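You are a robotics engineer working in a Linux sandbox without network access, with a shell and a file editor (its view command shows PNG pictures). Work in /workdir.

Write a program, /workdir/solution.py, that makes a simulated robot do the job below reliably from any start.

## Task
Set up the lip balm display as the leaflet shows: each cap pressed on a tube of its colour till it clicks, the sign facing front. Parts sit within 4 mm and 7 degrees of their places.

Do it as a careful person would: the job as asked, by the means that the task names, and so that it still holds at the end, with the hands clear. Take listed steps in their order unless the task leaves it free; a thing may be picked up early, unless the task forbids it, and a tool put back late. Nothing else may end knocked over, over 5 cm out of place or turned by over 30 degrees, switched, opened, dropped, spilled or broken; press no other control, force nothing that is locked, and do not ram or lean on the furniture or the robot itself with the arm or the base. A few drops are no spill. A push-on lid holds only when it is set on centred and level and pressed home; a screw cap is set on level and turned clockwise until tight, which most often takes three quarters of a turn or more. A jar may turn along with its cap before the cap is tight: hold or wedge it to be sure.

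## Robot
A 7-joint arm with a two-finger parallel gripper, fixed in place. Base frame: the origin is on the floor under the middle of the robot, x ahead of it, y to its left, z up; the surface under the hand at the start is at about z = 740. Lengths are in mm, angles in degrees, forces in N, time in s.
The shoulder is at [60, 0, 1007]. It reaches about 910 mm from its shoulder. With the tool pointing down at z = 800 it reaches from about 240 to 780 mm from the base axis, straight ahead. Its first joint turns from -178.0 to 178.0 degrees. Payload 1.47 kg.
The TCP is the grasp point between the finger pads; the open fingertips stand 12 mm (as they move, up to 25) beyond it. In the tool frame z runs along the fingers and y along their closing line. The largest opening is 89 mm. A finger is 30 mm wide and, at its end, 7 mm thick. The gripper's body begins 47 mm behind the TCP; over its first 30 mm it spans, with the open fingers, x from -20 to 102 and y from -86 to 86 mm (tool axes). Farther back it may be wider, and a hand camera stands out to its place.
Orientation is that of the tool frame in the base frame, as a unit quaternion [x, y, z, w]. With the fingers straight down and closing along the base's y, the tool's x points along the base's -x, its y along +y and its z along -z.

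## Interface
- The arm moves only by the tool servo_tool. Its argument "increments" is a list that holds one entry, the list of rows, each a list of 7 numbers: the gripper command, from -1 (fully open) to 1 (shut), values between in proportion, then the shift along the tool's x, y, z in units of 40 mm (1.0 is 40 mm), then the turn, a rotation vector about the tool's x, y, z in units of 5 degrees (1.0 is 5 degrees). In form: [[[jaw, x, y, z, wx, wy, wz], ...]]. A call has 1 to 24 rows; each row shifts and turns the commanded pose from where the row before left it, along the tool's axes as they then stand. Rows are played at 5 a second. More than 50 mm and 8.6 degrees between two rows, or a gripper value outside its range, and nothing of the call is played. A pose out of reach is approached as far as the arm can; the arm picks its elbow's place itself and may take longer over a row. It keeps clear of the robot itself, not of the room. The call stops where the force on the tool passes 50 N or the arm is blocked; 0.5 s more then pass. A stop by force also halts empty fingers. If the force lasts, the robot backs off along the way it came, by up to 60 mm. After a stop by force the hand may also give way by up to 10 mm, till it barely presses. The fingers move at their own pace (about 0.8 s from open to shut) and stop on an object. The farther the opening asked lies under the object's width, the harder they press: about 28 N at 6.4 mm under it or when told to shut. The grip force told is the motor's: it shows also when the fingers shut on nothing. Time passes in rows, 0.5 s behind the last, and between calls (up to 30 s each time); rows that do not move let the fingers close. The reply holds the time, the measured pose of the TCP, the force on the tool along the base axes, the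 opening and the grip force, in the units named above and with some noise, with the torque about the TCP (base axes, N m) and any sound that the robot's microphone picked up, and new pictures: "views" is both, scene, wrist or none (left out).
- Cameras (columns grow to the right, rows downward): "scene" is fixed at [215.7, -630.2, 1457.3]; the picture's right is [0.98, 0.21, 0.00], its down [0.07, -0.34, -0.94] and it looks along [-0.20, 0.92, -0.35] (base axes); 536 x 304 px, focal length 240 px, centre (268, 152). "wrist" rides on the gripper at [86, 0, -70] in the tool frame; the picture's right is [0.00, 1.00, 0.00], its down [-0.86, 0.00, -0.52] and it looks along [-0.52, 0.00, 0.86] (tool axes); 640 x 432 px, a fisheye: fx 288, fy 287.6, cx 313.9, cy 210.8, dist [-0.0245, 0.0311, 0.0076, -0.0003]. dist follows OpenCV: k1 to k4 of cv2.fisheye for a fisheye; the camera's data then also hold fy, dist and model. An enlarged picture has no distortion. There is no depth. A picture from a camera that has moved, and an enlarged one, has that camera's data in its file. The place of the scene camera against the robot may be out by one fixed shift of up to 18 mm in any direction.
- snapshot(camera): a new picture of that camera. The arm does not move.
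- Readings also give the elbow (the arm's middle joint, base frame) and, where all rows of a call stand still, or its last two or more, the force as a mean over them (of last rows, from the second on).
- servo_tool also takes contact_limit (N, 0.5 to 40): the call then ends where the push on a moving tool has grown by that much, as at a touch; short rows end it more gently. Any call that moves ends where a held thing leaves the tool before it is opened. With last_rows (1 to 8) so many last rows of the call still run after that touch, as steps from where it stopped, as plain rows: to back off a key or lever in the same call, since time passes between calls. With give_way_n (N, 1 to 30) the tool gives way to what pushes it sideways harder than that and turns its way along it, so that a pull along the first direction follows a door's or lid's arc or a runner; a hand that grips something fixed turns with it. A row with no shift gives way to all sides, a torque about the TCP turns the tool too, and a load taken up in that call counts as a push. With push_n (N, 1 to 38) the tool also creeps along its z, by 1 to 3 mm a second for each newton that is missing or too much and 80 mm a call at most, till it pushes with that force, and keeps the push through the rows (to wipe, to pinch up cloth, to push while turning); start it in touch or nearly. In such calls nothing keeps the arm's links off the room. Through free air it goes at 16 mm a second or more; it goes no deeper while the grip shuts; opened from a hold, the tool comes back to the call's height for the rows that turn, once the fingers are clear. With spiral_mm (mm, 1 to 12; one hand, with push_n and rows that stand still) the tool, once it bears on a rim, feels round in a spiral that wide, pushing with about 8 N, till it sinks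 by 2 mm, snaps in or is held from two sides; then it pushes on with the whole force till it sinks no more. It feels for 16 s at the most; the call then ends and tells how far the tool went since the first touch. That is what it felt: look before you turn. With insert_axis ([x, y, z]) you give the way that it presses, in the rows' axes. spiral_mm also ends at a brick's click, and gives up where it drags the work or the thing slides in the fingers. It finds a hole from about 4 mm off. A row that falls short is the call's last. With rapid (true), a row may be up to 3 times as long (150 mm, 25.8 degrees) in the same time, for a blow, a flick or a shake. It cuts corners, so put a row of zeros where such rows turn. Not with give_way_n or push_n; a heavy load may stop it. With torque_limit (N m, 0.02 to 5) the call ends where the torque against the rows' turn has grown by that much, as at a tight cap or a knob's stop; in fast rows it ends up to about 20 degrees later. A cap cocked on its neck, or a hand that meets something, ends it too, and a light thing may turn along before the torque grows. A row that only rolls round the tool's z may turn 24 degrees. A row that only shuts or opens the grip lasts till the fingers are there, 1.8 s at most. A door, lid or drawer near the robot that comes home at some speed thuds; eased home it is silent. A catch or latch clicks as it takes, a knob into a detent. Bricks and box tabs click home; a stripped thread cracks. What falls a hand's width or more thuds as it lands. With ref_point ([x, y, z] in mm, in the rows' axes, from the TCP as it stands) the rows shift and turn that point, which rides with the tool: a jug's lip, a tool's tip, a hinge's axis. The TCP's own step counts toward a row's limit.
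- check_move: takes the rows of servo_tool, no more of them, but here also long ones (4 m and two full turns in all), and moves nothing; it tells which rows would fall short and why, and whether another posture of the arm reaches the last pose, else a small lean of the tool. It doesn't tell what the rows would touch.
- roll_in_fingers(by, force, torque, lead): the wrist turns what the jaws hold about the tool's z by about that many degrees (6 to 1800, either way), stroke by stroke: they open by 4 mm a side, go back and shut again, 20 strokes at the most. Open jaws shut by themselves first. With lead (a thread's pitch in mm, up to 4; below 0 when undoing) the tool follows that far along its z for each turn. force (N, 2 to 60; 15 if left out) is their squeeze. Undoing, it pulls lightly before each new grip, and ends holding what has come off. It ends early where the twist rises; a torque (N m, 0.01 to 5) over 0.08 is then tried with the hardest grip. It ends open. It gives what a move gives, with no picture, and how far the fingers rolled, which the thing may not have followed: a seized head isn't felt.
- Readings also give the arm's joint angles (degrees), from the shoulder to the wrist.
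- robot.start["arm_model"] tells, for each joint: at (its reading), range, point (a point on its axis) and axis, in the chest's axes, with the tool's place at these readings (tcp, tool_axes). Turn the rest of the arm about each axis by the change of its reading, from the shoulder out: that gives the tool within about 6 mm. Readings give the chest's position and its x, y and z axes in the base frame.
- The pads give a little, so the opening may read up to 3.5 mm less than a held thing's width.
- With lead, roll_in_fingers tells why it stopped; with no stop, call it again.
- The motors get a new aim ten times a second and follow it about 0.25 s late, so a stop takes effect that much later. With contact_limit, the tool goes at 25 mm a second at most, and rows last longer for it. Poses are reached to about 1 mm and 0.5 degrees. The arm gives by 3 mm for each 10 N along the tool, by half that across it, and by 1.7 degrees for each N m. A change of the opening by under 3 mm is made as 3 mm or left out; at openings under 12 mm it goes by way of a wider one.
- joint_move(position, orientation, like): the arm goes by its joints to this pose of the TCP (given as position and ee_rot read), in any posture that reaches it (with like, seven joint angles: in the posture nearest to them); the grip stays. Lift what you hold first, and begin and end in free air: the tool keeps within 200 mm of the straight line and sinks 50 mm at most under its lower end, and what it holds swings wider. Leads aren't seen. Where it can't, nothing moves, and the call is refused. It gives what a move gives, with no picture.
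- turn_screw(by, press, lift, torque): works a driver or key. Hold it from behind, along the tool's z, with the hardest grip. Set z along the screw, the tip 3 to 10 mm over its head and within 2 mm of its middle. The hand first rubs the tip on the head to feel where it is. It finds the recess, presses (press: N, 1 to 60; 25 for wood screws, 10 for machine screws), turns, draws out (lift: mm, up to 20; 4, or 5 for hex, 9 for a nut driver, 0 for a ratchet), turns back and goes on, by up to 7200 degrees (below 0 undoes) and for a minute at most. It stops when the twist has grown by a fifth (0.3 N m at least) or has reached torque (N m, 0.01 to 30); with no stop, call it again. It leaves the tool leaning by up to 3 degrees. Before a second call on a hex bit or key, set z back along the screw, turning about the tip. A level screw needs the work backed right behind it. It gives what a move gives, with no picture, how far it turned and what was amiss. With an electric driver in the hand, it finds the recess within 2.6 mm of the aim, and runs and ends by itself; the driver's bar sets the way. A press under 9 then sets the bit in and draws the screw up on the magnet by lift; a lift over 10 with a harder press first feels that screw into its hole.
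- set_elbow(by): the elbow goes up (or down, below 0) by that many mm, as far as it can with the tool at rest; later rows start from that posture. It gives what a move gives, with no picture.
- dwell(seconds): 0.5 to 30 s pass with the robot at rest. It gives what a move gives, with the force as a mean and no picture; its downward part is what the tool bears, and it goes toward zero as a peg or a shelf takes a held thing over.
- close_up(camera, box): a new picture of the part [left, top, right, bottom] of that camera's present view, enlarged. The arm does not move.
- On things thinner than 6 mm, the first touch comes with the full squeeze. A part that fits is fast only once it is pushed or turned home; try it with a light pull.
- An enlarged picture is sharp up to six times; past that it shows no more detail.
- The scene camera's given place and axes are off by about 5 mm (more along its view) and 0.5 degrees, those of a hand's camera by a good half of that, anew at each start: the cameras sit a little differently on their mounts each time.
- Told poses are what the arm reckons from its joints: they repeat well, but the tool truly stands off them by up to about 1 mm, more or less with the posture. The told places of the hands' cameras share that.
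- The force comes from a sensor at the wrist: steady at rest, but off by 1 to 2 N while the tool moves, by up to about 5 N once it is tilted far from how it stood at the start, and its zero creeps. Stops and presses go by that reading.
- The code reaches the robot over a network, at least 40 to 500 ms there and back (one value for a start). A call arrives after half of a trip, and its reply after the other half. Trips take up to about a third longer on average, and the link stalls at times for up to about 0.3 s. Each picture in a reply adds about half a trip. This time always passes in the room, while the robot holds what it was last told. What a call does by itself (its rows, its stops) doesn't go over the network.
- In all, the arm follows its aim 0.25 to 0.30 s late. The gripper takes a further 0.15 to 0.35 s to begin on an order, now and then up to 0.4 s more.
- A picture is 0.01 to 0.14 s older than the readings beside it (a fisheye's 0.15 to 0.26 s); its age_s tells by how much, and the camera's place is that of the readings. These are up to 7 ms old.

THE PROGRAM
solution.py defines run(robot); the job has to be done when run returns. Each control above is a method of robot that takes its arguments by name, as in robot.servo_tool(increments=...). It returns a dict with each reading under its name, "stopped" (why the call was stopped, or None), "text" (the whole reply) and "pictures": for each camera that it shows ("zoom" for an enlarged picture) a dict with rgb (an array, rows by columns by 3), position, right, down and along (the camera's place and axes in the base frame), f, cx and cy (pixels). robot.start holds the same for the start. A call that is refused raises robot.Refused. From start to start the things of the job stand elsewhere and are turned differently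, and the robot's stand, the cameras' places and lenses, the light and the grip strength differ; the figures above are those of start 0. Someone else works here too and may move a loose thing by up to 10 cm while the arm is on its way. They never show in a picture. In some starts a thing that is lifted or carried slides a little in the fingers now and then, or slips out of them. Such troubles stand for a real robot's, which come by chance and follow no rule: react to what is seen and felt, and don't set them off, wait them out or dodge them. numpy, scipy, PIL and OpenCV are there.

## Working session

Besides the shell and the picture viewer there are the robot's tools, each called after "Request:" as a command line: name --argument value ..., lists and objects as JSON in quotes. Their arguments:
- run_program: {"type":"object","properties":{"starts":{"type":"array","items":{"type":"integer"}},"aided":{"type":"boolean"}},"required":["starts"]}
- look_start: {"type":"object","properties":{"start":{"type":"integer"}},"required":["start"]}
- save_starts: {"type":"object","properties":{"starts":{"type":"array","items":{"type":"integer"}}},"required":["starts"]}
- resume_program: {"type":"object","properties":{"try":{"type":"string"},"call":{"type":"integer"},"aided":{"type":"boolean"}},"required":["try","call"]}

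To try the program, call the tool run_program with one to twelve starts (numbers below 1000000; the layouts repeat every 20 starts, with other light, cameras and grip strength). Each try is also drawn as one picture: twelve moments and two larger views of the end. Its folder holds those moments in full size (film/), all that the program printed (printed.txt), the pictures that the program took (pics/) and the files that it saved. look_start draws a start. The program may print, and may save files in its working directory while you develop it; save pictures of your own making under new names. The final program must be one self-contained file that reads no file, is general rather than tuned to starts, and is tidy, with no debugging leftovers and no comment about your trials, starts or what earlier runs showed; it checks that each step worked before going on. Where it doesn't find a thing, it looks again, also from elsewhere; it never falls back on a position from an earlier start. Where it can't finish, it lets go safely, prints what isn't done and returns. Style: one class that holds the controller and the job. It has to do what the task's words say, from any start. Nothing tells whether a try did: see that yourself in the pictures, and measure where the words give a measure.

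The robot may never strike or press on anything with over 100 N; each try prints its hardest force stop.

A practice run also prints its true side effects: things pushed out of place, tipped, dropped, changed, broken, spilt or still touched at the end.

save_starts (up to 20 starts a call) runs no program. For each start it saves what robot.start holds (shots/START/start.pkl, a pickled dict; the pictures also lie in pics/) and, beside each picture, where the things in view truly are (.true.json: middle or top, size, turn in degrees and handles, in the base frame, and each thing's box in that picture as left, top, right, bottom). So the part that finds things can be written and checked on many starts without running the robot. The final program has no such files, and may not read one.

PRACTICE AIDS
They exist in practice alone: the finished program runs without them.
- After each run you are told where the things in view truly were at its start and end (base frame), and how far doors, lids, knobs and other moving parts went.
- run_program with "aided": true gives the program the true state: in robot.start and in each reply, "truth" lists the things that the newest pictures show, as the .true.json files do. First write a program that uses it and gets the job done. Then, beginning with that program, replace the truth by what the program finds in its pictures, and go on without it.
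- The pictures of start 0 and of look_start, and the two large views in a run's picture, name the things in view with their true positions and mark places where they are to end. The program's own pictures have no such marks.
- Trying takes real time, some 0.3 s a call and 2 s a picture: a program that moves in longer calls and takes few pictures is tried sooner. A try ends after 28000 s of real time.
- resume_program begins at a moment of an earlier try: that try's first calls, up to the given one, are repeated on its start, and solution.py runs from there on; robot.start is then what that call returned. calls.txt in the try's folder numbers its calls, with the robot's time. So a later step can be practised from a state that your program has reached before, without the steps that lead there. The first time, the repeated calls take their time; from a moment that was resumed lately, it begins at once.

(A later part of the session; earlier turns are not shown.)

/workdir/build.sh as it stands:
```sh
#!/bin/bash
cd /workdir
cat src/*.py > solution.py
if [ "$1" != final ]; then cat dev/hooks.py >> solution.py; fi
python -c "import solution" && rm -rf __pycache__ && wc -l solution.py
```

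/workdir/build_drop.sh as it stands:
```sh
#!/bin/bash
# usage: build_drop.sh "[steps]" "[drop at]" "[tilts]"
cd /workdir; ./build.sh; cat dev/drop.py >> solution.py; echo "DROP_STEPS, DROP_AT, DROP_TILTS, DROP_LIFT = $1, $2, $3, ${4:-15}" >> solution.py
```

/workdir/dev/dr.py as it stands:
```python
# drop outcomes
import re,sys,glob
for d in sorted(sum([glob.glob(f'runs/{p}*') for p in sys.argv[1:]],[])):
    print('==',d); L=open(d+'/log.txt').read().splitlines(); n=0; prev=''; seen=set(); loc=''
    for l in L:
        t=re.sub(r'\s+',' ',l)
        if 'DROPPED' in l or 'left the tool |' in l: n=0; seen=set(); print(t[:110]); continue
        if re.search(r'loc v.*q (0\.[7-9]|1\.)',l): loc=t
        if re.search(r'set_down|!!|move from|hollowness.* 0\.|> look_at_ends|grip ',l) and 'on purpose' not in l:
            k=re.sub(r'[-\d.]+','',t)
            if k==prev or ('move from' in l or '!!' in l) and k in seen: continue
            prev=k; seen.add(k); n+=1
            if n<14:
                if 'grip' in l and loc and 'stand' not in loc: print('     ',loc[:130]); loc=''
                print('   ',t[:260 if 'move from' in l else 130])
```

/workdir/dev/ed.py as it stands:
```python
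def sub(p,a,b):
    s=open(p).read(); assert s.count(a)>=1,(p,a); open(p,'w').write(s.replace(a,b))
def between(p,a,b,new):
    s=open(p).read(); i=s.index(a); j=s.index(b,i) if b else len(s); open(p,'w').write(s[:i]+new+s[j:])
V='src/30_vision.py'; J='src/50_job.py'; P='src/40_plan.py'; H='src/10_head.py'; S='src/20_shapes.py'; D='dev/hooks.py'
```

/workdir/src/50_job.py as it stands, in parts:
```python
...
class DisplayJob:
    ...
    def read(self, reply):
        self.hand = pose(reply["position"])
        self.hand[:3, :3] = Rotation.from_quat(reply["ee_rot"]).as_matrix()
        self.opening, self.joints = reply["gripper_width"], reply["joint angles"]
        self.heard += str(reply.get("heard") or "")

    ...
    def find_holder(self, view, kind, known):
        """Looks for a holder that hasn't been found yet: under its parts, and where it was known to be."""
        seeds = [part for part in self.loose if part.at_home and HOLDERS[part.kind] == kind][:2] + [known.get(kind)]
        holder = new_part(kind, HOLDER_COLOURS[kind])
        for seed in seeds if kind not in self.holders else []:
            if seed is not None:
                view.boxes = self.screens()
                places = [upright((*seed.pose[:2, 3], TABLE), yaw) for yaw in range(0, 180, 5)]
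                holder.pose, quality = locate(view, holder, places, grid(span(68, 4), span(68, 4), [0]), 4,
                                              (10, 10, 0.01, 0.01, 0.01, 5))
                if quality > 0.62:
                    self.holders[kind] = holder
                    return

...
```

Request:
run_program --starts '[60,61,62,63,64]' --aided true

```text
start 60: the program crashed; ended at 62 s after 43 calls; force stops 0; side effects: none; picture: runs/027_start60/film.png
truly, at the start (base frame, mm): display stand middle [365.0, 326.0, 766.0], turned -143.0 degrees; mint lip balm middle [205.0, 370.0, 776.0], turned -90.0 degrees; rose lip balm middle [140.0, 349.0, 776.0], turned -65.0 degrees; honey lip balm middle [190.0, 436.0, 776.0], turned -40.0 degrees; mint lip balm middle [180.0, 326.0, 776.0], turned -15.0 degrees; rose lip balm middle [230.0, 413.0, 776.0], turned 10.0 degrees; honey lip balm middle [165.0, 392.0, 776.0], turned 35.0 degrees; sign post middle [543.0, 265.0, 806.0], turned -42.0 degrees; sign post middle [588.0, 225.0, 806.0], turned -132.0 degrees; display sign middle [590.0, 272.0, 781.0], turned -42.0 degrees; balm cap middle [385.0, 122.0, 757.0], turned 131.0 degrees; balm cap middle [490.0, 154.0, 757.0], turned 131.0 degrees; balm cap middle [452.0, 121.0, 757.0], turned 131.0 degrees; balm cap middle [420.0, 170.0, 757.0], turned -45.0 degrees; balm cap middle [400.0, 91.0, 757.0], turned 29.0 degrees; pouring block middle [185.0, 381.0, 750.0], turned -30.0 degrees
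truly, at the end (base frame, mm): display stand middle [365.0, 326.0, 766.0], turned -143.0 degrees; mint lip balm middle [205.0, 370.0, 776.0], turned -90.0 degrees; rose lip balm middle [140.0, 349.0, 776.0], turned -65.0 degrees; honey lip balm middle [190.0, 436.0, 776.0], turned -40.0 degrees; mint lip balm middle [180.0, 326.0, 776.0], turned -15.0 degrees; rose lip balm middle [230.0, 413.0, 776.0], turned 10.0 degrees; honey lip balm middle [165.0, 392.0, 776.0], turned 35.0 degrees; sign post middle [543.0, 265.0, 806.0], turned -42.0 degrees; sign post middle [588.0, 225.0, 806.0], turned -132.0 degrees; display sign middle [590.0, 272.0, 781.0], turned -42.0 degrees; balm cap middle [385.0, 122.0, 757.0], turned 131.0 degrees; balm cap middle [490.0, 154.0, 757.0], turned 131.0 degrees; balm cap middle [452.0, 121.0, 757.0], turned 131.0 degrees; balm cap middle [460.0, 188.0, 757.0], turned 131.0 degrees; balm cap middle [420.0, 170.0, 757.0], turned -45.0 degrees; balm cap middle [400.0, 91.0, 757.0], turned 29.0 degrees
Traceback (most recent call last):
  File "solution.py", line 1530, in run
    try: _run(_Robot(robot))
         ~~~~^^^^^^^^^^^^^^^
  File "solution.py", line 1471, in run
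    DisplayJob(robot).run()
    ~~~~~~~~~~~~~~~~~~~~~^^
  File "solution.py", line 1586, in _scenario
    if not self.persist(step.name, self.do_step, step): print("FAILED", step.name); break
           ~~~~~~~~~~~~^^^^^^^^^^^^^^^^^^^^^^^^^^^^^^^
  File "solution.py", line 1448, in persist
    action(*arguments, attempt)
    ~~~~~~^^^^^^^^^^^^^^^^^^^^^
  File "solution.py", line 1512, in g
    try: return f(self, *a, **k)
                ~^^^^^^^^^^^^^^^
  File "solution.py", line 1429, in do_step
    self.fetch(step, attempt < 3)
    ~~~~~~~~~~^^^^^^^^^^^^^^^^^^^
  File "solution.py", line 1374, in fetch
    if standing(part) and self.pick(part, lambda hold: all_turns(step.kind, self.seated(step).pose)):
                          ~~~~~~~~~^^^^^^^^^^^^^^^^^^^^^^^^^^^^^^^^^^^^^^^^^^^^^^^^^^^^^^^^^^^^^^^^^
  File "solution.py", line 1512, in g
    try: return f(self, *a, **k)
                ~^^^^^^^^^^^^^^^
  File "solution.py", line 1162, in pick
    self.sight(part, 24)
    ~~~~~~~~~~^^^^^^^^^^
  File "solution.py", line 1122, in sight
    view, found = self.look_closer(part, radius, [other for other in self.parts() if other is not part])
                  ~~~~~~~~~~~~~~~~^^^^^^^^^^^^^^^^^^^^^^^^^^^^^^^^^^^^^^^^^^^^^^^^^^^^^^^^^^^^^^^^^^^^^^
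  File "solution.py", line 1118, in look_closer
    return view, self.recognise(view, part, ground_under(part) + 25 * UP, radius, 1.5, others, yaws, lying(part))
                 ~~~~~~~~~~~~~~^^^^^^^^^^^^^^^^^^^^^^^^^^^^^^^^^^^^^^^^^^^^^^^^^^^^^^^^^^^^^^^^^^^^^^^^^^^^^^^^^^
  File "solution.py", line 1020, in recognise
    score = part.quality + 0.3 * share + 0.05 * (part.at_home - leaning)
                                                 ~~~~~~~~~~~~~^~~~~~~~~
TypeError: numpy boolean subtract, the `-` operator, is not supported, use the bitwise_xor, the `^` operator, or the logical_xor function instead.

start 61: the program crashed; ended at 68 s after 42 calls; force stops 0; side effects: none; picture: runs/027_start61/film.png
truly, at the start (base frame, mm): display stand middle [489.0, -182.0, 766.0], turned 66.0 degrees; mint lip balm middle [523.0, 14.0, 776.0], turned -173.0 degrees; rose lip balm middle [495.0, 76.0, 776.0], turned -148.0 degrees; honey lip balm middle [587.0, 37.0, 776.0], turned -123.0 degrees; mint lip balm middle [477.0, 33.0, 776.0], turned -98.0 degrees; rose lip balm middle [570.0, -6.0, 776.0], turned -73.0 degrees; honey lip balm middle [541.0, 56.0, 776.0], turned -48.0 degrees; sign post middle [514.0, -381.0, 806.0], turned -76.0 degrees; sign post middle [528.0, -440.0, 806.0], turned -166.0 degrees; display sign middle [556.0, -402.0, 781.0], turned -76.0 degrees; balm cap middle [323.0, -354.0, 757.0], turned 81.0 degrees; balm cap middle [430.0, -410.0, 757.0], turned 62.0 degrees; balm cap middle [366.0, -407.0, 757.0], turned 81.0 degrees; balm cap middle [422.0, -370.0, 757.0], turned 81.0 degrees; balm cap middle [373.0, -362.0, 757.0], turned 81.0 degrees; balm cap middle [316.0, -400.0, 757.0], turned 81.0 degrees
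truly, at the end (base frame, mm): display stand middle [489.0, -182.0, 766.0], turned 66.0 degrees; mint lip balm middle [477.0, 33.0, 776.0], turned -98.0 degrees; sign post middle [514.0, -381.0, 806.0], turned -76.0 degrees; sign post middle [528.0, -440.0, 806.0], turned -166.0 degrees; display sign middle [556.0, -402.0, 781.0], turned -76.0 degrees; balm cap middle [323.0, -354.0, 757.0], turned 81.0 degrees; balm cap middle [430.0, -410.0, 757.0], turned 62.0 degrees; balm cap middle [366.0, -407.0, 757.0], turned 81.0 degrees; balm cap middle [422.0, -370.0, 757.0], turned 81.0 degrees; balm cap middle [373.0, -362.0, 757.0], turned 81.0 degrees; balm cap middle [316.0, -400.0, 757.0], turned 81.0 degrees; sign holder middle [536.0, -407.0, 749.0], turned -76.0 degrees; cap board middle [369.0, -385.0, 746.0], turned -99.0 degrees; gift soap middle [485.0, -585.0, 776.0], turned -86.0 degrees; gift soap middle [565.0, -585.0, 776.0], turned -96.0 degrees; gift soap middle [405.0, -585.0, 776.0], turned -91.0 degrees
Traceback (most recent call last):
  File "solution.py", line 1530, in run
    try: _run(_Robot(robot))
         ~~~~^^^^^^^^^^^^^^^
  File "solution.py", line 1471, in run
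    DisplayJob(robot).run()
    ~~~~~~~~~~~~~~~~~~~~~^^
  File "solution.py", line 1586, in _scenario
    if not self.persist(step.name, self.do_step, step): print("FAILED", step.name); break
           ~~~~~~~~~~~~^^^^^^^^^^^^^^^^^^^^^^^^^^^^^^^
  File "solution.py", line 1448, in persist
    action(*arguments, attempt)
    ~~~~~~^^^^^^^^^^^^^^^^^^^^^
  File "solution.py", line 1512, in g
    try: return f(self, *a, **k)
                ~^^^^^^^^^^^^^^^
  File "solution.py", line 1429, in do_step
    self.fetch(step, attempt < 3)
    ~~~~~~~~~~^^^^^^^^^^^^^^^^^^^
  File "solution.py", line 1374, in fetch
    if standing(part) and self.pick(part, lambda hold: all_turns(step.kind, self.seated(step).pose)):
                          ~~~~~~~~~^^^^^^^^^^^^^^^^^^^^^^^^^^^^^^^^^^^^^^^^^^^^^^^^^^^^^^^^^^^^^^^^^
  File "solution.py", line 1512, in g
    try: return f(self, *a, **k)
                ~^^^^^^^^^^^^^^^
  File "solution.py", line 1162, in pick
    self.sight(part, 24)
    ~~~~~~~~~~^^^^^^^^^^
  File "solution.py", line 1122, in sight
    view, found = self.look_closer(part, radius, [other for other in self.parts() if other is not part])
                  ~~~~~~~~~~~~~~~~^^^^^^^^^^^^^^^^^^^^^^^^^^^^^^^^^^^^^^^^^^^^^^^^^^^^^^^^^^^^^^^^^^^^^^
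  File "solution.py", line 1118, in look_closer
    return view, self.recognise(view, part, ground_under(part) + 25 * UP, radius, 1.5, others, yaws, lying(part))
                 ~~~~~~~~~~~~~~^^^^^^^^^^^^^^^^^^^^^^^^^^^^^^^^^^^^^^^^^^^^^^^^^^^^^^^^^^^^^^^^^^^^^^^^^^^^^^^^^^
  File "solution.py", line 1020, in recognise
    score = part.quality + 0.3 * share + 0.05 * (part.at_home - leaning)
                                                 ~~~~~~~~~~~~~^~~~~~~~~
TypeError: numpy boolean subtract, the `-` operator, is not supported, use the bitwise_xor, the `^` operator, or the logical_xor function instead.

start 62: the program crashed; ended at 96 s after 59 calls; force stops 0; side effects: none; picture: runs/027_start62/film.png
truly, at the start (base frame, mm): display stand middle [520.0, 234.0, 766.0], turned -46.0 degrees; mint lip balm middle [348.0, 297.0, 776.0], turned -131.0 degrees; rose lip balm middle [286.0, 324.0, 776.0], turned -106.0 degrees; honey lip balm middle [381.0, 357.0, 776.0], turned -81.0 degrees; mint lip balm middle [301.0, 281.0, 776.0], turned -56.0 degrees; rose lip balm middle [396.0, 313.0, 776.0], turned -31.0 degrees; honey lip balm middle [333.0, 341.0, 776.0], turned -6.0 degrees; sign post middle [701.0, 168.0, 806.0], turned -60.0 degrees; sign post middle [731.0, 116.0, 806.0], turned -150.0 degrees; display sign middle [748.0, 160.0, 781.0], turned -60.0 degrees; balm cap middle [511.0, 76.0, 748.0], turned 102.0 degrees; balm cap middle [614.0, 10.0, 757.0], turned 118.0 degrees; balm cap middle [637.0, 74.0, 757.0], turned 118.0 degrees; balm cap middle [593.0, 50.0, 757.0], turned 118.0 degrees; balm cap middle [570.0, -14.0, 757.0], turned 118.0 degrees; pouring block middle [341.0, 319.0, 750.0], turned -71.0 degrees
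truly, at the end (base frame, mm): display stand middle [520.0, 234.0, 766.0], turned -46.0 degrees; mint lip balm middle [348.0, 297.0, 776.0], turned -131.0 degrees; rose lip balm middle [286.0, 324.0, 776.0], turned -106.0 degrees; honey lip balm middle [381.0, 357.0, 776.0], turned -81.0 degrees; mint lip balm middle [301.0, 281.0, 776.0], turned -56.0 degrees; rose lip balm middle [396.0, 313.0, 776.0], turned -31.0 degrees; honey lip balm middle [333.0, 341.0, 776.0], turned -6.0 degrees; sign post middle [701.0, 168.0, 806.0], turned -60.0 degrees; sign post middle [731.0, 116.0, 806.0], turned -150.0 degrees; display sign middle [748.0, 160.0, 781.0], turned -60.0 degrees; balm cap middle [511.0, 76.0, 748.0], turned 102.0 degrees; balm cap middle [658.0, 34.0, 757.0], turned 118.0 degrees; balm cap middle [614.0, 10.0, 757.0], turned 118.0 degrees; balm cap middle [637.0, 74.0, 757.0], turned 118.0 degrees; balm cap middle [593.0, 50.0, 757.0], turned 118.0 degrees; balm cap middle [570.0, -14.0, 757.0], turned 118.0 degrees
Traceback (most recent call last):
  File "solution.py", line 1530, in run
    try: _run(_Robot(robot))
         ~~~~^^^^^^^^^^^^^^^
  File "solution.py", line 1471, in run
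    DisplayJob(robot).run()
    ~~~~~~~~~~~~~~~~~~~~~^^
  File "solution.py", line 1564, in _scenario
    if not self.persist("looking round", self.prepare): return
           ~~~~~~~~~~~~^^^^^^^^^^^^^^^^^^^^^^^^^^^^^^^
  File "solution.py", line 1448, in persist
    action(*arguments, attempt)
    ~~~~~~^^^^^^^^^^^^^^^^^^^^^
  File "solution.py", line 1413, in prepare
    self.take_stock()
    ~~~~~~~~~~~~~~~^^
  File "solution.py", line 1512, in g
    try: return f(self, *a, **k)
                ~^^^^^^^^^^^^^^^
  File "solution.py", line 1082, in take_stock
    for part in self.finds(overview, views, sort, fallen, count > 0):
                ~~~~~~~~~~^^^^^^^^^^^^^^^^^^^^^^^^^^^^^^^^^^^^^^^^^^
  File "solution.py", line 1068, in finds
    part = self.look_closer(part, 20, self.parts() + found)[1]
           ~~~~~~~~~~~~~~~~^^^^^^^^^^^^^^^^^^^^^^^^^^^^^^^^
  File "solution.py", line 1118, in look_closer
    return view, self.recognise(view, part, ground_under(part) + 25 * UP, radius, 1.5, others, yaws, lying(part))
                 ~~~~~~~~~~~~~~^^^^^^^^^^^^^^^^^^^^^^^^^^^^^^^^^^^^^^^^^^^^^^^^^^^^^^^^^^^^^^^^^^^^^^^^^^^^^^^^^^
  File "solution.py", line 1020, in recognise
    score = part.quality + 0.3 * share + 0.05 * (part.at_home - leaning)
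                                                 ~~~~~~~~~~~~~^~~~~~~~~
TypeError: numpy boolean subtract, the `-` operator, is not supported, use the bitwise_xor, the `^` operator, or the logical_xor function instead.

start 63: the program crashed; ended at 54 s after 28 calls; force stops 0; side effects: none; picture: runs/027_start63/film.png
truly, at the start (base frame, mm): display stand middle [481.0, 425.0, 766.0], turned -28.0 degrees; mint lip balm middle [279.0, 496.0, 776.0], turned -83.0 degrees; rose lip balm middle [217.0, 468.0, 776.0], turned -58.0 degrees; honey lip balm middle [257.0, 560.0, 776.0], turned -33.0 degrees; mint lip balm middle [260.0, 450.0, 776.0], turned -8.0 degrees; rose lip balm middle [299.0, 541.0, 776.0], turned 17.0 degrees; honey lip balm middle [237.0, 514.0, 776.0], turned 42.0 degrees; sign post middle [664.0, 341.0, 806.0], turned -59.0 degrees; sign post middle [695.0, 290.0, 806.0], turned -149.0 degrees; display sign middle [711.0, 334.0, 781.0], turned -59.0 degrees; balm cap middle [462.0, 203.0, 757.0], turned 133.0 degrees; balm cap middle [566.0, 238.0, 757.0], turned 133.0 degrees; balm cap middle [530.0, 203.0, 757.0], turned 133.0 degrees; balm cap middle [513.0, 271.0, 757.0], turned 45.0 degrees; balm cap middle [498.0, 237.0, 757.0], turned 133.0 degrees; balm cap middle [493.0, 169.0, 757.0], turned 133.0 degrees
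truly, at the end (base frame, mm): display stand middle [481.0, 425.0, 766.0], turned -28.0 degrees; mint lip balm middle [279.0, 496.0, 776.0], turned -83.0 degrees; rose lip balm middle [217.0, 468.0, 776.0], turned -58.0 degrees; honey lip balm middle [257.0, 560.0, 776.0], turned -33.0 degrees; mint lip balm middle [260.0, 450.0, 776.0], turned -8.0 degrees; rose lip balm middle [299.0, 541.0, 776.0], turned 17.0 degrees; honey lip balm middle [237.0, 514.0, 776.0], turned 42.0 degrees; sign post middle [664.0, 341.0, 806.0], turned -59.0 degrees; sign post middle [695.0, 290.0, 806.0], turned -149.0 degrees; display sign middle [711.0, 334.0, 781.0], turned -59.0 degrees; balm cap middle [462.0, 203.0, 757.0], turned 133.0 degrees; balm cap middle [566.0, 238.0, 757.0], turned 133.0 degrees; balm cap middle [530.0, 203.0, 757.0], turned 133.0 degrees; balm cap middle [513.0, 271.0, 757.0], turned 45.0 degrees; balm cap middle [498.0, 237.0, 757.0], turned 133.0 degrees; balm cap middle [493.0, 169.0, 757.0], turned 133.0 degrees
Traceback (most recent call last):
  File "solution.py", line 1530, in run
    try: _run(_Robot(robot))
         ~~~~^^^^^^^^^^^^^^^
  File "solution.py", line 1471, in run
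    DisplayJob(robot).run()
    ~~~~~~~~~~~~~~~~~~~~~^^
  File "solution.py", line 1564, in _scenario
    if not self.persist("looking round", self.prepare): return
           ~~~~~~~~~~~~^^^^^^^^^^^^^^^^^^^^^^^^^^^^^^^
  File "solution.py", line 1448, in persist
    action(*arguments, attempt)
    ~~~~~~^^^^^^^^^^^^^^^^^^^^^
  File "solution.py", line 1413, in prepare
    self.take_stock()
    ~~~~~~~~~~~~~~~^^
  File "solution.py", line 1512, in g
    try: return f(self, *a, **k)
                ~^^^^^^^^^^^^^^^
  File "solution.py", line 1082, in take_stock
    for part in self.finds(overview, views, sort, fallen, count > 0):
                ~~~~~~~~~~^^^^^^^^^^^^^^^^^^^^^^^^^^^^^^^^^^^^^^^^^^
  File "solution.py", line 1068, in finds
    part = self.look_closer(part, 20, self.parts() + found)[1]
           ~~~~~~~~~~~~~~~~^^^^^^^^^^^^^^^^^^^^^^^^^^^^^^^^
  File "solution.py", line 1118, in look_closer
    return view, self.recognise(view, part, ground_under(part) + 25 * UP, radius, 1.5, others, yaws, lying(part))
                 ~~~~~~~~~~~~~~^^^^^^^^^^^^^^^^^^^^^^^^^^^^^^^^^^^^^^^^^^^^^^^^^^^^^^^^^^^^^^^^^^^^^^^^^^^^^^^^^^
  File "solution.py", line 1020, in recognise
    score = part.quality + 0.3 * share + 0.05 * (part.at_home - leaning)
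                                                 ~~~~~~~~~~~~~^~~~~~~~~
TypeError: numpy boolean subtract, the `-` operator, is not supported, use the bitwise_xor, the `^` operator, or the logical_xor function instead.

start 64: the program crashed; ended at 74 s after 45 calls; force stops 0; side effects: none; picture: runs/027_start64/film.png
truly, at the start (base frame, mm): display stand middle [459.0, 263.0, 766.0], turned 52.0 degrees; mint lip balm middle [354.0, 425.0, 776.0], turned -99.0 degrees; rose lip balm middle [286.0, 415.0, 776.0], turned -74.0 degrees; honey lip balm middle [349.0, 493.0, 776.0], turned -49.0 degrees; mint lip balm middle [322.0, 386.0, 776.0], turned -24.0 degrees; rose lip balm middle [385.0, 464.0, 776.0], turned 1.0 degrees; honey lip balm middle [318.0, 454.0, 776.0], turned 26.0 degrees; sign post middle [669.0, 212.0, 806.0], turned -56.0 degrees; sign post middle [702.0, 163.0, 806.0], turned -146.0 degrees; display sign middle [716.0, 208.0, 781.0], turned -56.0 degrees; balm cap middle [492.0, 58.0, 757.0], turned 148.0 degrees; balm cap middle [584.0, 119.0, 757.0], turned 148.0 degrees; balm cap middle [536.0, 158.0, 757.0], turned 115.0 degrees; balm cap middle [531.0, 34.0, 757.0], turned 148.0 degrees; pouring block middle [336.0, 440.0, 750.0], turned -39.0 degrees; pale rail middle [163.0, 537.0, 747.0], turned -40.0 degrees
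truly, at the end (base frame, mm): display stand middle [459.0, 263.0, 766.0], turned 52.0 degrees; mint lip balm middle [354.0, 425.0, 776.0], turned -99.0 degrees; rose lip balm middle [286.0, 415.0, 776.0], turned -74.0 degrees; honey lip balm middle [349.0, 493.0, 776.0], turned -49.0 degrees; mint lip balm middle [322.0, 386.0, 776.0], turned -24.0 degrees; rose lip balm middle [385.0, 464.0, 776.0], turned 1.0 degrees; honey lip balm middle [318.0, 454.0, 776.0], turned 26.0 degrees; sign post middle [669.0, 212.0, 806.0], turned -56.0 degrees; sign post middle [702.0, 163.0, 806.0], turned -146.0 degrees; display sign middle [716.0, 208.0, 781.0], turned -56.0 degrees; balm cap middle [492.0, 58.0, 757.0], turned 148.0 degrees; balm cap middle [584.0, 119.0, 757.0], turned 148.0 degrees; balm cap middle [557.0, 76.0, 757.0], turned 148.0 degrees; balm cap middle [536.0, 158.0, 757.0], turned 115.0 degrees; balm cap middle [509.0, 123.0, 757.0], turned 138.0 degrees; balm cap middle [531.0, 34.0, 757.0], turned 148.0 degrees
Traceback (most recent call last):
  File "solution.py", line 1530, in run
    try: _run(_Robot(robot))
         ~~~~^^^^^^^^^^^^^^^
  File "solution.py", line 1471, in run
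    DisplayJob(robot).run()
    ~~~~~~~~~~~~~~~~~~~~~^^
  File "solution.py", line 1586, in _scenario
    if not self.persist(step.name, self.do_step, step): print("FAILED", step.name); break
           ~~~~~~~~~~~~^^^^^^^^^^^^^^^^^^^^^^^^^^^^^^^
  File "solution.py", line 1448, in persist
    action(*arguments, attempt)
    ~~~~~~^^^^^^^^^^^^^^^^^^^^^
  File "solution.py", line 1512, in g
    try: return f(self, *a, **k)
                ~^^^^^^^^^^^^^^^
  File "solution.py", line 1429, in do_step
    self.fetch(step, attempt < 3)
    ~~~~~~~~~~^^^^^^^^^^^^^^^^^^^
  File "solution.py", line 1374, in fetch
    if standing(part) and self.pick(part, lambda hold: all_turns(step.kind, self.seated(step).pose)):
                          ~~~~~~~~~^^^^^^^^^^^^^^^^^^^^^^^^^^^^^^^^^^^^^^^^^^^^^^^^^^^^^^^^^^^^^^^^^
  File "solution.py", line 1512, in g
    try: return f(self, *a, **k)
                ~^^^^^^^^^^^^^^^
  File "solution.py", line 1162, in pick
    self.sight(part, 24)
    ~~~~~~~~~~^^^^^^^^^^
  File "solution.py", line 1122, in sight
    view, found = self.look_closer(part, radius, [other for other in self.parts() if other is not part])
                  ~~~~~~~~~~~~~~~~^^^^^^^^^^^^^^^^^^^^^^^^^^^^^^^^^^^^^^^^^^^^^^^^^^^^^^^^^^^^^^^^^^^^^^
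  File "solution.py", line 1118, in look_closer
    return view, self.recognise(view, part, ground_under(part) + 25 * UP, radius, 1.5, others, yaws, lying(part))
                 ~~~~~~~~~~~~~~^^^^^^^^^^^^^^^^^^^^^^^^^^^^^^^^^^^^^^^^^^^^^^^^^^^^^^^^^^^^^^^^^^^^^^^^^^^^^^^^^^
  File "solution.py", line 1020, in recognise
    score = part.quality + 0.3 * share + 0.05 * (part.at_home - leaning)
                                                 ~~~~~~~~~~~~~^~~~~~~~~
TypeError: numpy boolean subtract, the `-` operator, is not supported, use the bitwise_xor, the `^` operator, or the logical_xor function instead.
```

```bash
cd /workdir && python - <<'E'
exec(open('dev/ed.py').read())
sub(J,"0.05 * (part.at_home - leaning)","0.05 * part.at_home - 0.05 * leaning")
sub(J,"if quality > 0.62:","if quality > 0.58:")
E
./build_drop.sh "[12,13]" "[12]" "[0]"
```

```text
1557 solution.py
```

Request:
run_program --starts '[60,63]' --aided true

```text
start 60: the program ran to its end; ended at 1993 s after 654 calls; force stops 0; side effects: none; picture: runs/028_start60/film.png
truly, at the start (base frame, mm): display stand middle [365.0, 326.0, 766.0], turned -143.0 degrees; mint lip balm middle [205.0, 370.0, 776.0], turned -90.0 degrees; rose lip balm middle [140.0, 349.0, 776.0], turned -65.0 degrees; honey lip balm middle [190.0, 436.0, 776.0], turned -40.0 degrees; mint lip balm middle [180.0, 326.0, 776.0], turned -15.0 degrees; rose lip balm middle [230.0, 413.0, 776.0], turned 10.0 degrees; honey lip balm middle [165.0, 392.0, 776.0], turned 35.0 degrees; sign post middle [543.0, 265.0, 806.0], turned -42.0 degrees; sign post middle [588.0, 225.0, 806.0], turned -132.0 degrees; display sign middle [590.0, 272.0, 781.0], turned -42.0 degrees; balm cap middle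 [385.0, 122.0, 757.0], turned 131.0 degrees; balm cap middle [490.0, 154.0, 757.0], turned 131.0 degrees; balm cap middle [452.0, 121.0, 757.0], turned 131.0 degrees; balm cap middle [420.0, 170.0, 757.0], turned -45.0 degrees; balm cap middle [400.0, 91.0, 757.0], turned 29.0 degrees; pouring block middle [185.0, 381.0, 750.0], turned -30.0 degrees
truly, at the end (base frame, mm): display stand middle [365.0, 326.0, 766.0], turned -143.0 degrees; mint lip balm middle [205.0, 370.0, 776.0], turned -90.0 degrees; mint lip balm middle [180.0, 326.0, 776.0], turned -15.0 degrees; rose lip balm middle [230.0, 413.0, 776.0], turned 10.0 degrees; sign post middle [491.0, 333.0, 758.0], turned 138.0 degrees; sign post middle [449.0, 327.0, 824.0], turned -144.0 degrees; display sign middle [590.0, 272.0, 781.0], turned -42.0 degrees; balm cap middle [385.0, 122.0, 757.0], turned 131.0 degrees; balm cap middle [490.0, 154.0, 757.0], turned 131.0 degrees; balm cap middle [452.0, 121.0, 757.0], turned 131.0 degrees; balm cap middle [460.0, 188.0, 757.0], turned 131.0 degrees; balm cap middle [420.0, 170.0, 757.0], turned -45.0 degrees; balm cap middle [400.0, 91.0, 757.0], turned 29.0 degrees; sign holder middle [576.0, 257.0, 749.0], turned -42.0 degrees; cap board middle [437.0, 138.0, 746.0], turned -49.0 degrees; leaflet middle [566.0, 605.0, 873.0], turned -49.0 degrees
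left post: dropped on purpose
right post: no post is in sight
right post: no post is in sight
right post: the post is not where it was
right post: the post is not where it was
right post: no post is in sight
right post: the post is not where it was
FAILED right post

start 63: the program ran to its end; ended at 360 s after 170 calls; force stops 0; side effects: none; picture: runs/028_start63/film.png
truly, at the start (base frame, mm): display stand middle [481.0, 425.0, 766.0], turned -28.0 degrees; mint lip balm middle [279.0, 496.0, 776.0], turned -83.0 degrees; rose lip balm middle [217.0, 468.0, 776.0], turned -58.0 degrees; honey lip balm middle [257.0, 560.0, 776.0], turned -33.0 degrees; mint lip balm middle [260.0, 450.0, 776.0], turned -8.0 degrees; rose lip balm middle [299.0, 541.0, 776.0], turned 17.0 degrees; honey lip balm middle [237.0, 514.0, 776.0], turned 42.0 degrees; sign post middle [664.0, 341.0, 806.0], turned -59.0 degrees; sign post middle [695.0, 290.0, 806.0], turned -149.0 degrees; display sign middle [711.0, 334.0, 781.0], turned -59.0 degrees; balm cap middle [462.0, 203.0, 757.0], turned 133.0 degrees; balm cap middle [566.0, 238.0, 757.0], turned 133.0 degrees; balm cap middle [530.0, 203.0, 757.0], turned 133.0 degrees; balm cap middle [513.0, 271.0, 757.0], turned 45.0 degrees; balm cap middle [498.0, 237.0, 757.0], turned 133.0 degrees; balm cap middle [493.0, 169.0, 757.0], turned 133.0 degrees
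truly, at the end (base frame, mm): display stand middle [481.0, 425.0, 766.0], turned -28.0 degrees; mint lip balm middle [279.0, 496.0, 776.0], turned -83.0 degrees; rose lip balm middle [217.0, 468.0, 776.0], turned -58.0 degrees; honey lip balm middle [257.0, 560.0, 776.0], turned -33.0 degrees; mint lip balm middle [260.0, 450.0, 776.0], turned -8.0 degrees; rose lip balm middle [299.0, 541.0, 776.0], turned 17.0 degrees; honey lip balm middle [237.0, 514.0, 776.0], turned 42.0 degrees; sign post middle [444.0, 501.0, 824.0], turned -28.0 degrees; sign post middle [564.0, 437.0, 824.0], turned 153.0 degrees; display sign middle [711.0, 334.0, 781.0], turned -58.0 degrees; balm cap middle [462.0, 203.0, 757.0], turned 133.0 degrees; balm cap middle [566.0, 238.0, 757.0], turned 133.0 degrees; balm cap middle [530.0, 203.0, 757.0], turned 133.0 degrees; balm cap middle [513.0, 271.0, 757.0], turned 45.0 degrees; balm cap middle [498.0, 237.0, 757.0], turned 133.0 degrees; balm cap middle [493.0, 169.0, 757.0], turned 133.0 degrees
left post: dropped on purpose
```

```bash
cd /workdir && python dev/dr.py 028; grep -n "take_stock\|!!" runs/028_start60/log.txt | head -30; cat dev/v.py dev/stock.py
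```

```text
== runs/028_start60
[ 73.3] DROPPED post [509.3 287.7 784.5] yaw -78.7 lean 0.3
    [ 498.1] !! no post is in sight
    [1051.5] > look_at_ends post call 334
    [1058.7] hollowness v240 0 0.25
    [1066.0] !! the post is not where it was
    [1379.0] > look_at_ends post call 447
    [1642.0] !! no post is in sight
    [1984.0] > look_at_ends post call 650
== runs/028_start63
[ 113.0] DROPPED post [531.7 436.8 805.7] yaw -39.4 lean 0.1
    [ 235.8] > look_at_ends post call 113
    [ 244.3] hollowness v71 0 0.27
      [ 250.7] loc v72 post [510.7 300.2 747. ] yaw -112.4 lean 90.0 q 0.93 err [-0.8 -1. -0. ] tilt 90 yaw -100.0
    [ 250.7] grip [574. 330. 772.] roll 7 pitch 40*1 open 25.0 cost 1 strain 10.1
    [ 265.0] set_down 58 strain 2.8 [223.7 350.9 740. ] yaw 165.0 lean 0.0 roll 76 pitch 50*-1
      [ 256.8] loc v74 post [623.6 355.1 747. ] yaw -141.7 lean 90.0 q 0.90 err [-0.9 0.3 0. ] tilt 90 yaw -100.0
    [ 291.7] grip [224. 351. 861.] roll 80 pitch 0*0 open 25.0 cost 0.0 strain 0.4
11:[  32.0] > take_stock call 20
42:[  73.3]     !! dropped on purpose
43:[  73.3]   !! dropped on purpose
52:[  88.3]   > take_stock call 60
351:[ 498.1]   !! no post is in sight
359:[ 511.3]   > take_stock call 178
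661:[ 835.6]   !! no post is in sight
669:[ 890.6]   > take_stock call 283
843:[1066.0]       !! the post is not where it was
844:[1066.0]     !! the post is not where it was
845:[1066.0]   !! the post is not where it was
853:[1080.6]   > take_stock call 349
1127:[1382.1]       !! the post is not where it was
1128:[1382.1]     !! the post is not where it was
1129:[1382.1]   !! the post is not where it was
1138:[1397.3]   > take_stock call 457
1403:[1642.0]   !! no post is in sight
1411:[1705.7]   > take_stock call 556
1702:[1991.0]       !! the post is not where it was
1703:[1991.0]     !! the post is not where it was
1704:[1991.0]   !! the post is not where it was
# usage: v.py START:n,n,n [START:n ...] [size]   -> dev/out.png with the fits drawn
exec(open('/workdir/dev/lib.py').read())
ims=[];size=500
for a in sys.argv[1:]:
    if ':' not in a: size=int(a); continue
    s,ns=a.split(':'); F=raw(rundir(s),'fits')
    for n in ns.split(','):
        v=lv(s,n); im=draw(v,[(Part(k,c,sunk=su),P) for tag,m,k,c,su,P,q in F if m==int(n) and q>0.35])
        cv2.putText(im,f'{s[-8:]}:{n}',(8,24),0,0.8,(0,255,255),2); ims.append(im)
sheet(ims,3 if len(ims)!=4 else 2,size)
# usage: stock.py RUNDIR LINE : what one take_stock (starting at that log line) found
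exec(open('/workdir/dev/lib.py').read())
import re
d=rundir(sys.argv[1]); L=open(d+'/log.txt').read().splitlines(); i=int(sys.argv[2]); j=i+1
ind=lambda l: len(l[8:])-len(l[8:].lstrip())
while j<len(L) and ind(L[j])>ind(L[i]): j+=1
vs=sorted({int(m.group(1)) for l in L[i:j] if (m:=re.search(r' v(\d+)',l))})
print('views',vs[0],vs[-1])
T={}
for n in range(vs[0],vs[-1]+1):
    for t in raw(d,f'v{n:03d}')['truth']: T[t['name']]=t
for t in T.values():
    if t['tilt']>10 or len(sys.argv)>4: print('  TRUE',t['name'],t['centre'],t['tilt'],t['yaw'])
thr=float(sys.argv[3]) if len(sys.argv)>3 else 0.6
for l in L[i:j]:
    m=re.search(r'lean (\S+) q (\S+)',l)
    if m and float(m.group(1))>45 and float(m.group(2))>thr: print(re.sub(r'\s+',' ',l)[9:130])
```

View /workdir/runs/028_start60/film.png

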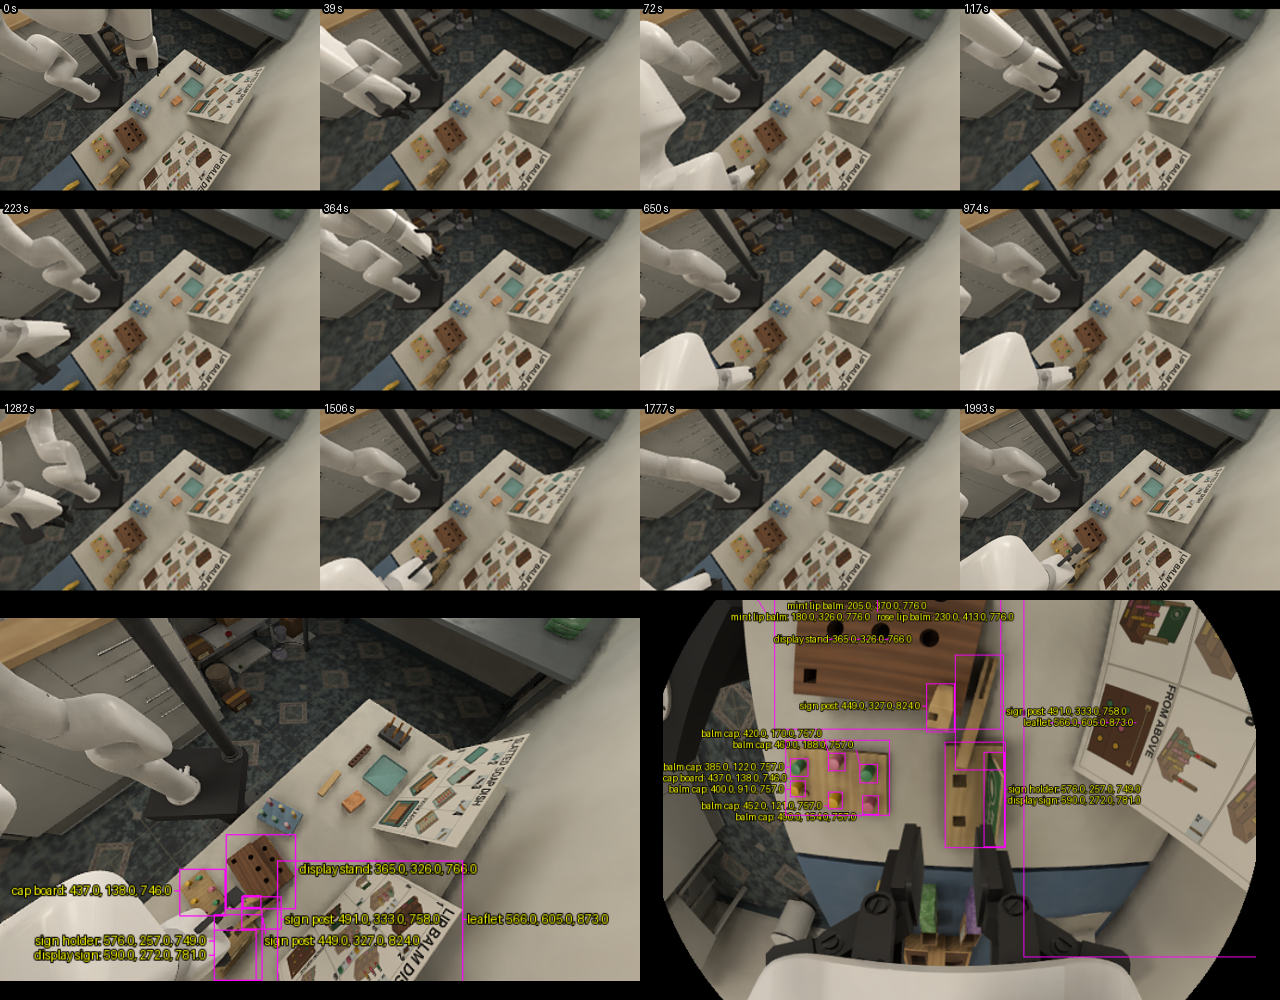

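```bash
cd /workdir && python dev/stock.py 028_start60 51 0.45 | head -40; sed -n 828,845p runs/028_start60/log.txt | cut -c1-200; cat dev/lib.py
```

```text
[1027.0]     loc v233 post  [481.3 347.5 765. ] yaw 51.4 lean 90.0 q 0.42 err [ 24.7 -37.6   7. ] tilt 100 yaw 138.0
[1027.0]     loc v233 post  [-62.5   0.  777. ] yaw 0.0 lean 90.0 q 0.00 
[1027.0]     loc v233 post  [455.3 381.2 799. ] yaw 40.4 lean 90.0 q 0.21 
[1027.0]     loc v233 post  [458.5 385.  746. ] yaw -42.7 lean 78.8 q 0.99 err [0.5 0.3 0.1] tilt 100 yaw 138.0
[1027.0]   > stand_up post call 330
[1027.0]     > free_spots call 330
[1051.5]     > look_at_ends post call 334
[1051.5]       > unwind call 334
[1058.7]       loc v240 post  [457.5 383.7 747. ] yaw 36.2 lean 90.0 q 0.73 err [ -0.1  -2.2 -11. ] tilt 100 yaw 138.0
[1058.7]       loc v240 post  [414.2 400.6 799. ] yaw -26.7 lean 90.0 q 0.29 
[1058.7]       loc v240 post  [457.8 383.7 746.2] yaw -52.3 lean 72.9 q 0.65 err [-0.7  0.6  6.6] tilt 100 yaw 138.0
[1058.7]       hollowness v240 0 0.25
[1066.0]       loc v241 post  [451.4 394.4 747. ] yaw -105.5 lean 90.0 q 0.41 err [ -5.3   9.2 -11. ] tilt 100 yaw 138.0
[1066.0]       loc v241 post  [481.8 359.  765. ] yaw 133.9 lean 90.0 q 0.27 
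[1066.0]       loc v241 post  [457.2 386.8 745.9] yaw -48.3 lean 74.2 q 0.65 err [-1.5  3.   4.9] tilt 100 yaw 138.0
[1066.0]       !! the post is not where it was
[1066.0]     !! the post is not where it was
[1066.0]   !! the post is not where it was
import pickle,glob,time,sys,os
for f in sorted(glob.glob('/workdir/src/*.py')): exec(compile(open(f).read(),f,'exec'))
np.set_printoptions(precision=2,suppress=True,linewidth=200)
def Part(kind,colour=None,pose=None,sunk=0): return SimpleNamespace(kind=kind,colour=colour,pose=pose,sunk=sunk)
def raw(d,n): return pickle.load(open(f'{d}/{n}.pkl','rb'))
def getview(d,n,mount=np.eye(4),white=None):
    r=raw(d,n); pic=list(r['pics'].values())[0]; H=pose(r['p']); H[:3,:3]=r['R']
    if white is None: white=table_colour(pic['rgb'])
    return make_view(pic,mount,white,H,r['o']['gripper_width'],[])
def rundir(s): return s if '/' in str(s) else sorted(glob.glob(f'/workdir/runs/*_start{s}'))[-1]
def lv(d,n):
    r=raw(rundir(d),f'v{int(n):03d}'); rgb=cv2.imdecode(r.pop('png'),1)[...,::-1]
    r.setdefault("boxes",r.pop("parts",[]))
    return SimpleNamespace(**r,rgb=rgb,image=(rgb/r['white']).astype(np.float32),cache={})
def draw(view,items,im=None):
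    im=np.clip(view.image[...,::-1]*150,0,255).astype(np.uint8).copy() if im is None else im
    for part,place in items:
        _,P,_=seen_edges(view,part,place); h=hidden(view,P,middle_of(part,place))
        for a,k in zip(project(view,P),h):
            if abs(a).max()<5000: cv2.circle(im,tuple(np.round(a*8).astype(int)),8,(255,128,0) if k else (0,0,255),-1,cv2.LINE_AA,shift=3)
    return im
def sheet(ims,k=3,size=640,name='/workdir/dev/out.png'):
    ims=[cv2.copyMakeBorder(i,0,max(0,640-i.shape[0]),0,max(0,640-i.shape[1]),0) for i in ims]
    ims=[cv2.resize(i,(size,size),interpolation=cv2.INTER_AREA) for i in ims]
    k=min(k,len(ims))
    while len(ims)%k: ims.append(ims[0]*0)
    cv2.imwrite(name,np.vstack([np.hstack(ims[i:i+k]) for i in range(0,len(ims),k)]))
def desc(P): return f'{P[:3,3].round(2)} yaw {heading(P[:3,0]):.2f} lean {lean_of(P):.2f}'Traceback (most recent call last):
  File "/workdir/dev/stock.py", line 4, in <module>
    d=rundir(sys.argv[1]); L=open(d+'/log.txt').read().splitlines(); i=int(sys.argv[2]); j=i+1
  File "<string>", line 10, in rundir
IndexError: list index out of range
```

```bash
cd /workdir && python dev/stock.py 60 51 0.45 | head -40; python dev/v.py 60:233,240,241
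```

```text
views 29 104
loc v43 post [582.8 202.2 765. ] yaw -138.0 lean 90.0 q 0.46 err [-50.8 19.9 -41. ] tilt 0 yaw -132.0
loc v43 post [429.6 390.4 799. ] yaw -85.1 lean 90.0 q 0.47 err [-27.2 5.1 41. ] tilt 100 yaw 138.0
loc v43 post [633.3 205.5 811.8] yaw -26.2 lean 127.0 q 0.76 err [ 5.7 10.7 -31.8] tilt 0 yaw -132.0
loc v42 post [387.7 105.2 747.2] yaw 80.8 lean 74.0 q 0.59 err [-154.6 -80.7 -41.6] tilt 0 yaw -132.0
loc v45 post [104.5 529.7 746.7] yaw 118.1 lean 67.0 q 0.49 err [-433. 230.5 13.1] tilt 100 yaw 138.0
loc v47 post [456.9 388.4 747. ] yaw 44.3 lean 90.0 q 0.51 err [ 0.5 3.4 -11. ] tilt 100 yaw 138.0
loc v47 post [518.3 147. 755. ] yaw 28.9 lean 90.0 q 0.58 err [-109.5 -29.8 -51. ] tilt 0 yaw -132.0
loc v47 post [610.7 187.4 765. ] yaw 44.1 lean 90.0 q 0.64 err [-23.6 4.3 -41. ] tilt 0 yaw -132.0
loc v47 post [525.6 271. 837.2] yaw -52.8 lean 138.6 q 0.68 err [ 15. -25.5 32.4] tilt 100 yaw 138.0
loc v47 post [456.9 388.4 747. ] yaw 44.3 lean 90.0 q 0.51 err [ 0.5 3.4 -11. ] tilt 100 yaw 138.0
loc v47 post [518.3 147. 755. ] yaw 28.9 lean 90.0 q 0.58 err [-109.5 -29.8 -51. ] tilt 0 yaw -132.0
loc v47 post [525.6 271. 837.2] yaw -52.8 lean 138.6 q 0.68 err [ 15. -25.5 32.4] tilt 100 yaw 138.0
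loc v48 post [423.6 80.6 783. ] yaw -137.7 lean 107.5 q 0.46 err [-118.8 -106.1 -41.7] tilt 0 yaw -132.0
loc v49 post [740.9 629.8 815.6] yaw 19.7 lean 129.0 q 0.77 err [206.2 275.6 18.3] tilt 100 yaw 138.0
loc v52 post [540.5 327.7 765. ] yaw -53.3 lean 90.0 q 0.68 err [ -0.8 61.1 -41. ] tilt 0 yaw -132.0
loc v52 post [531.7 316.3 782.3] yaw 81.8 lean 96.2 q 0.67 err [-11. 48.9 -30.5] tilt 0 yaw -132.0
loc v52 post [531.7 316.3 782.3] yaw 81.8 lean 96.2 q 0.67 err [-11. 48.9 -30.5] tilt 0 yaw -132.0
loc v53 post [587.6 175.4 765. ] yaw -53.3 lean 90.0 q 0.46 err [-32.4 4.1 -41. ] tilt 0 yaw -132.0
loc v59 post [701.5 572. 783.4] yaw 29.1 lean 109.6 q 0.54 err [166.1 200.2 4.5] tilt 100 yaw 138.0
loc v54 post [169.7 536.7 812. ] yaw -16.3 lean 124.7 q 0.55 err [-369.4 221.6 18.4] tilt 100 yaw 138.0
loc v62 post [461.1 381. 747. ] yaw 20.2 lean 90.0 q 0.68 err [ 4.4 -4.2 -11. ] tilt 100 yaw 138.0
loc v62 post [592.5 206.4 765. ] yaw 99.0 lean 90.0 q 0.47 err [-41.8 23.4 -41. ] tilt 0 yaw -132.0
loc v62 post [520.7 284.4 783. ] yaw -67.1 lean 107.6 q 0.64 err [-1.9 1.9 6.1] tilt 100 yaw 138.0
loc v66 post [457.9 386.2 747. ] yaw 7.2 lean 90.0 q 0.55 err [ 1.1 0.9 -11. ] tilt 100 yaw 138.0
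loc v66 post [458.4 385.1 746.1] yaw -43.1 lean 79.1 q 0.98 err [ 0.5 0.4 -0.1] tilt 100 yaw 138.0
loc v62 post [592.5 206.4 765. ] yaw 99.0 lean 90.0 q 0.47 err [-41.8 23.4 -41. ] tilt 0 yaw -132.0
loc v62 post [520.7 284.4 783. ] yaw -67.1 lean 107.6 q 0.64 err [-1.9 1.9 6.1] tilt 100 yaw 138.0
loc v63 post [465.2 216.7 747.1] yaw -131.9 lean 75.7 q 0.55 err [ -75. -151.6 4.5] tilt 100 yaw 138.0
loc v65 post [634.7 715.6 744.5] yaw -133.9 lean 55.6 q 0.76 err [118. 338. 21.8] tilt 100 yaw 138.0
loc v68 post [553. 259.7 747. ] yaw 29.7 lean 90.0 q 0.46 err [ 24.4 -23.4 -11. ] tilt 100 yaw 138.0
loc v68 post [498.4 281.4 765. ] yaw -145.1 lean 90.0 q 0.54 err [-42.7 15.2 -41. ] tilt 0 yaw -132.0
loc v68 post [515.4 267.5 746.5] yaw -38.5 lean 71.9 q 0.56 err [-28.8 2.3 -40.1] tilt 0 yaw -132.0
loc v68 post [553. 259.7 747. ] yaw 29.7 lean 90.0 q 0.46 err [ 24.4 -23.4 -11. ] tilt 100 yaw 138.0
loc v68 post [515.4 267.5 746.5] yaw -38.5 lean 71.9 q 0.56 err [-28.8 2.3 -40.1] tilt 0 yaw -132.0
loc v69 post [358.8 121.2 755. ] yaw 131.5 lean 90.0 q 0.54 err [ -85. -170.8 -3. ] tilt 100 yaw 138.0
loc v69 post [383.6 141.6 815.7] yaw -140.3 lean 122.9 q 0.66 err [ -68.1 -156.6 23.8] tilt 100 yaw 138.0
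loc v71 post [ 92. 530.7 783.4] yaw -45.3 lean 106.6 q 0.60 err [-442.3 239.1 7.6] tilt 100 yaw 138.0
loc v78 post [458.4 386.8 747. ] yaw -29.7 lean 90.0 q 0.46 err [ 4. 3.2 -11. ] tilt 100 yaw 138.0
loc v78 post [589.7 197. 765. ] yaw -54.2 lean 90.0 q 0.46 err [-43.7 14.9 -41. ] tilt 0 yaw -132.0
```

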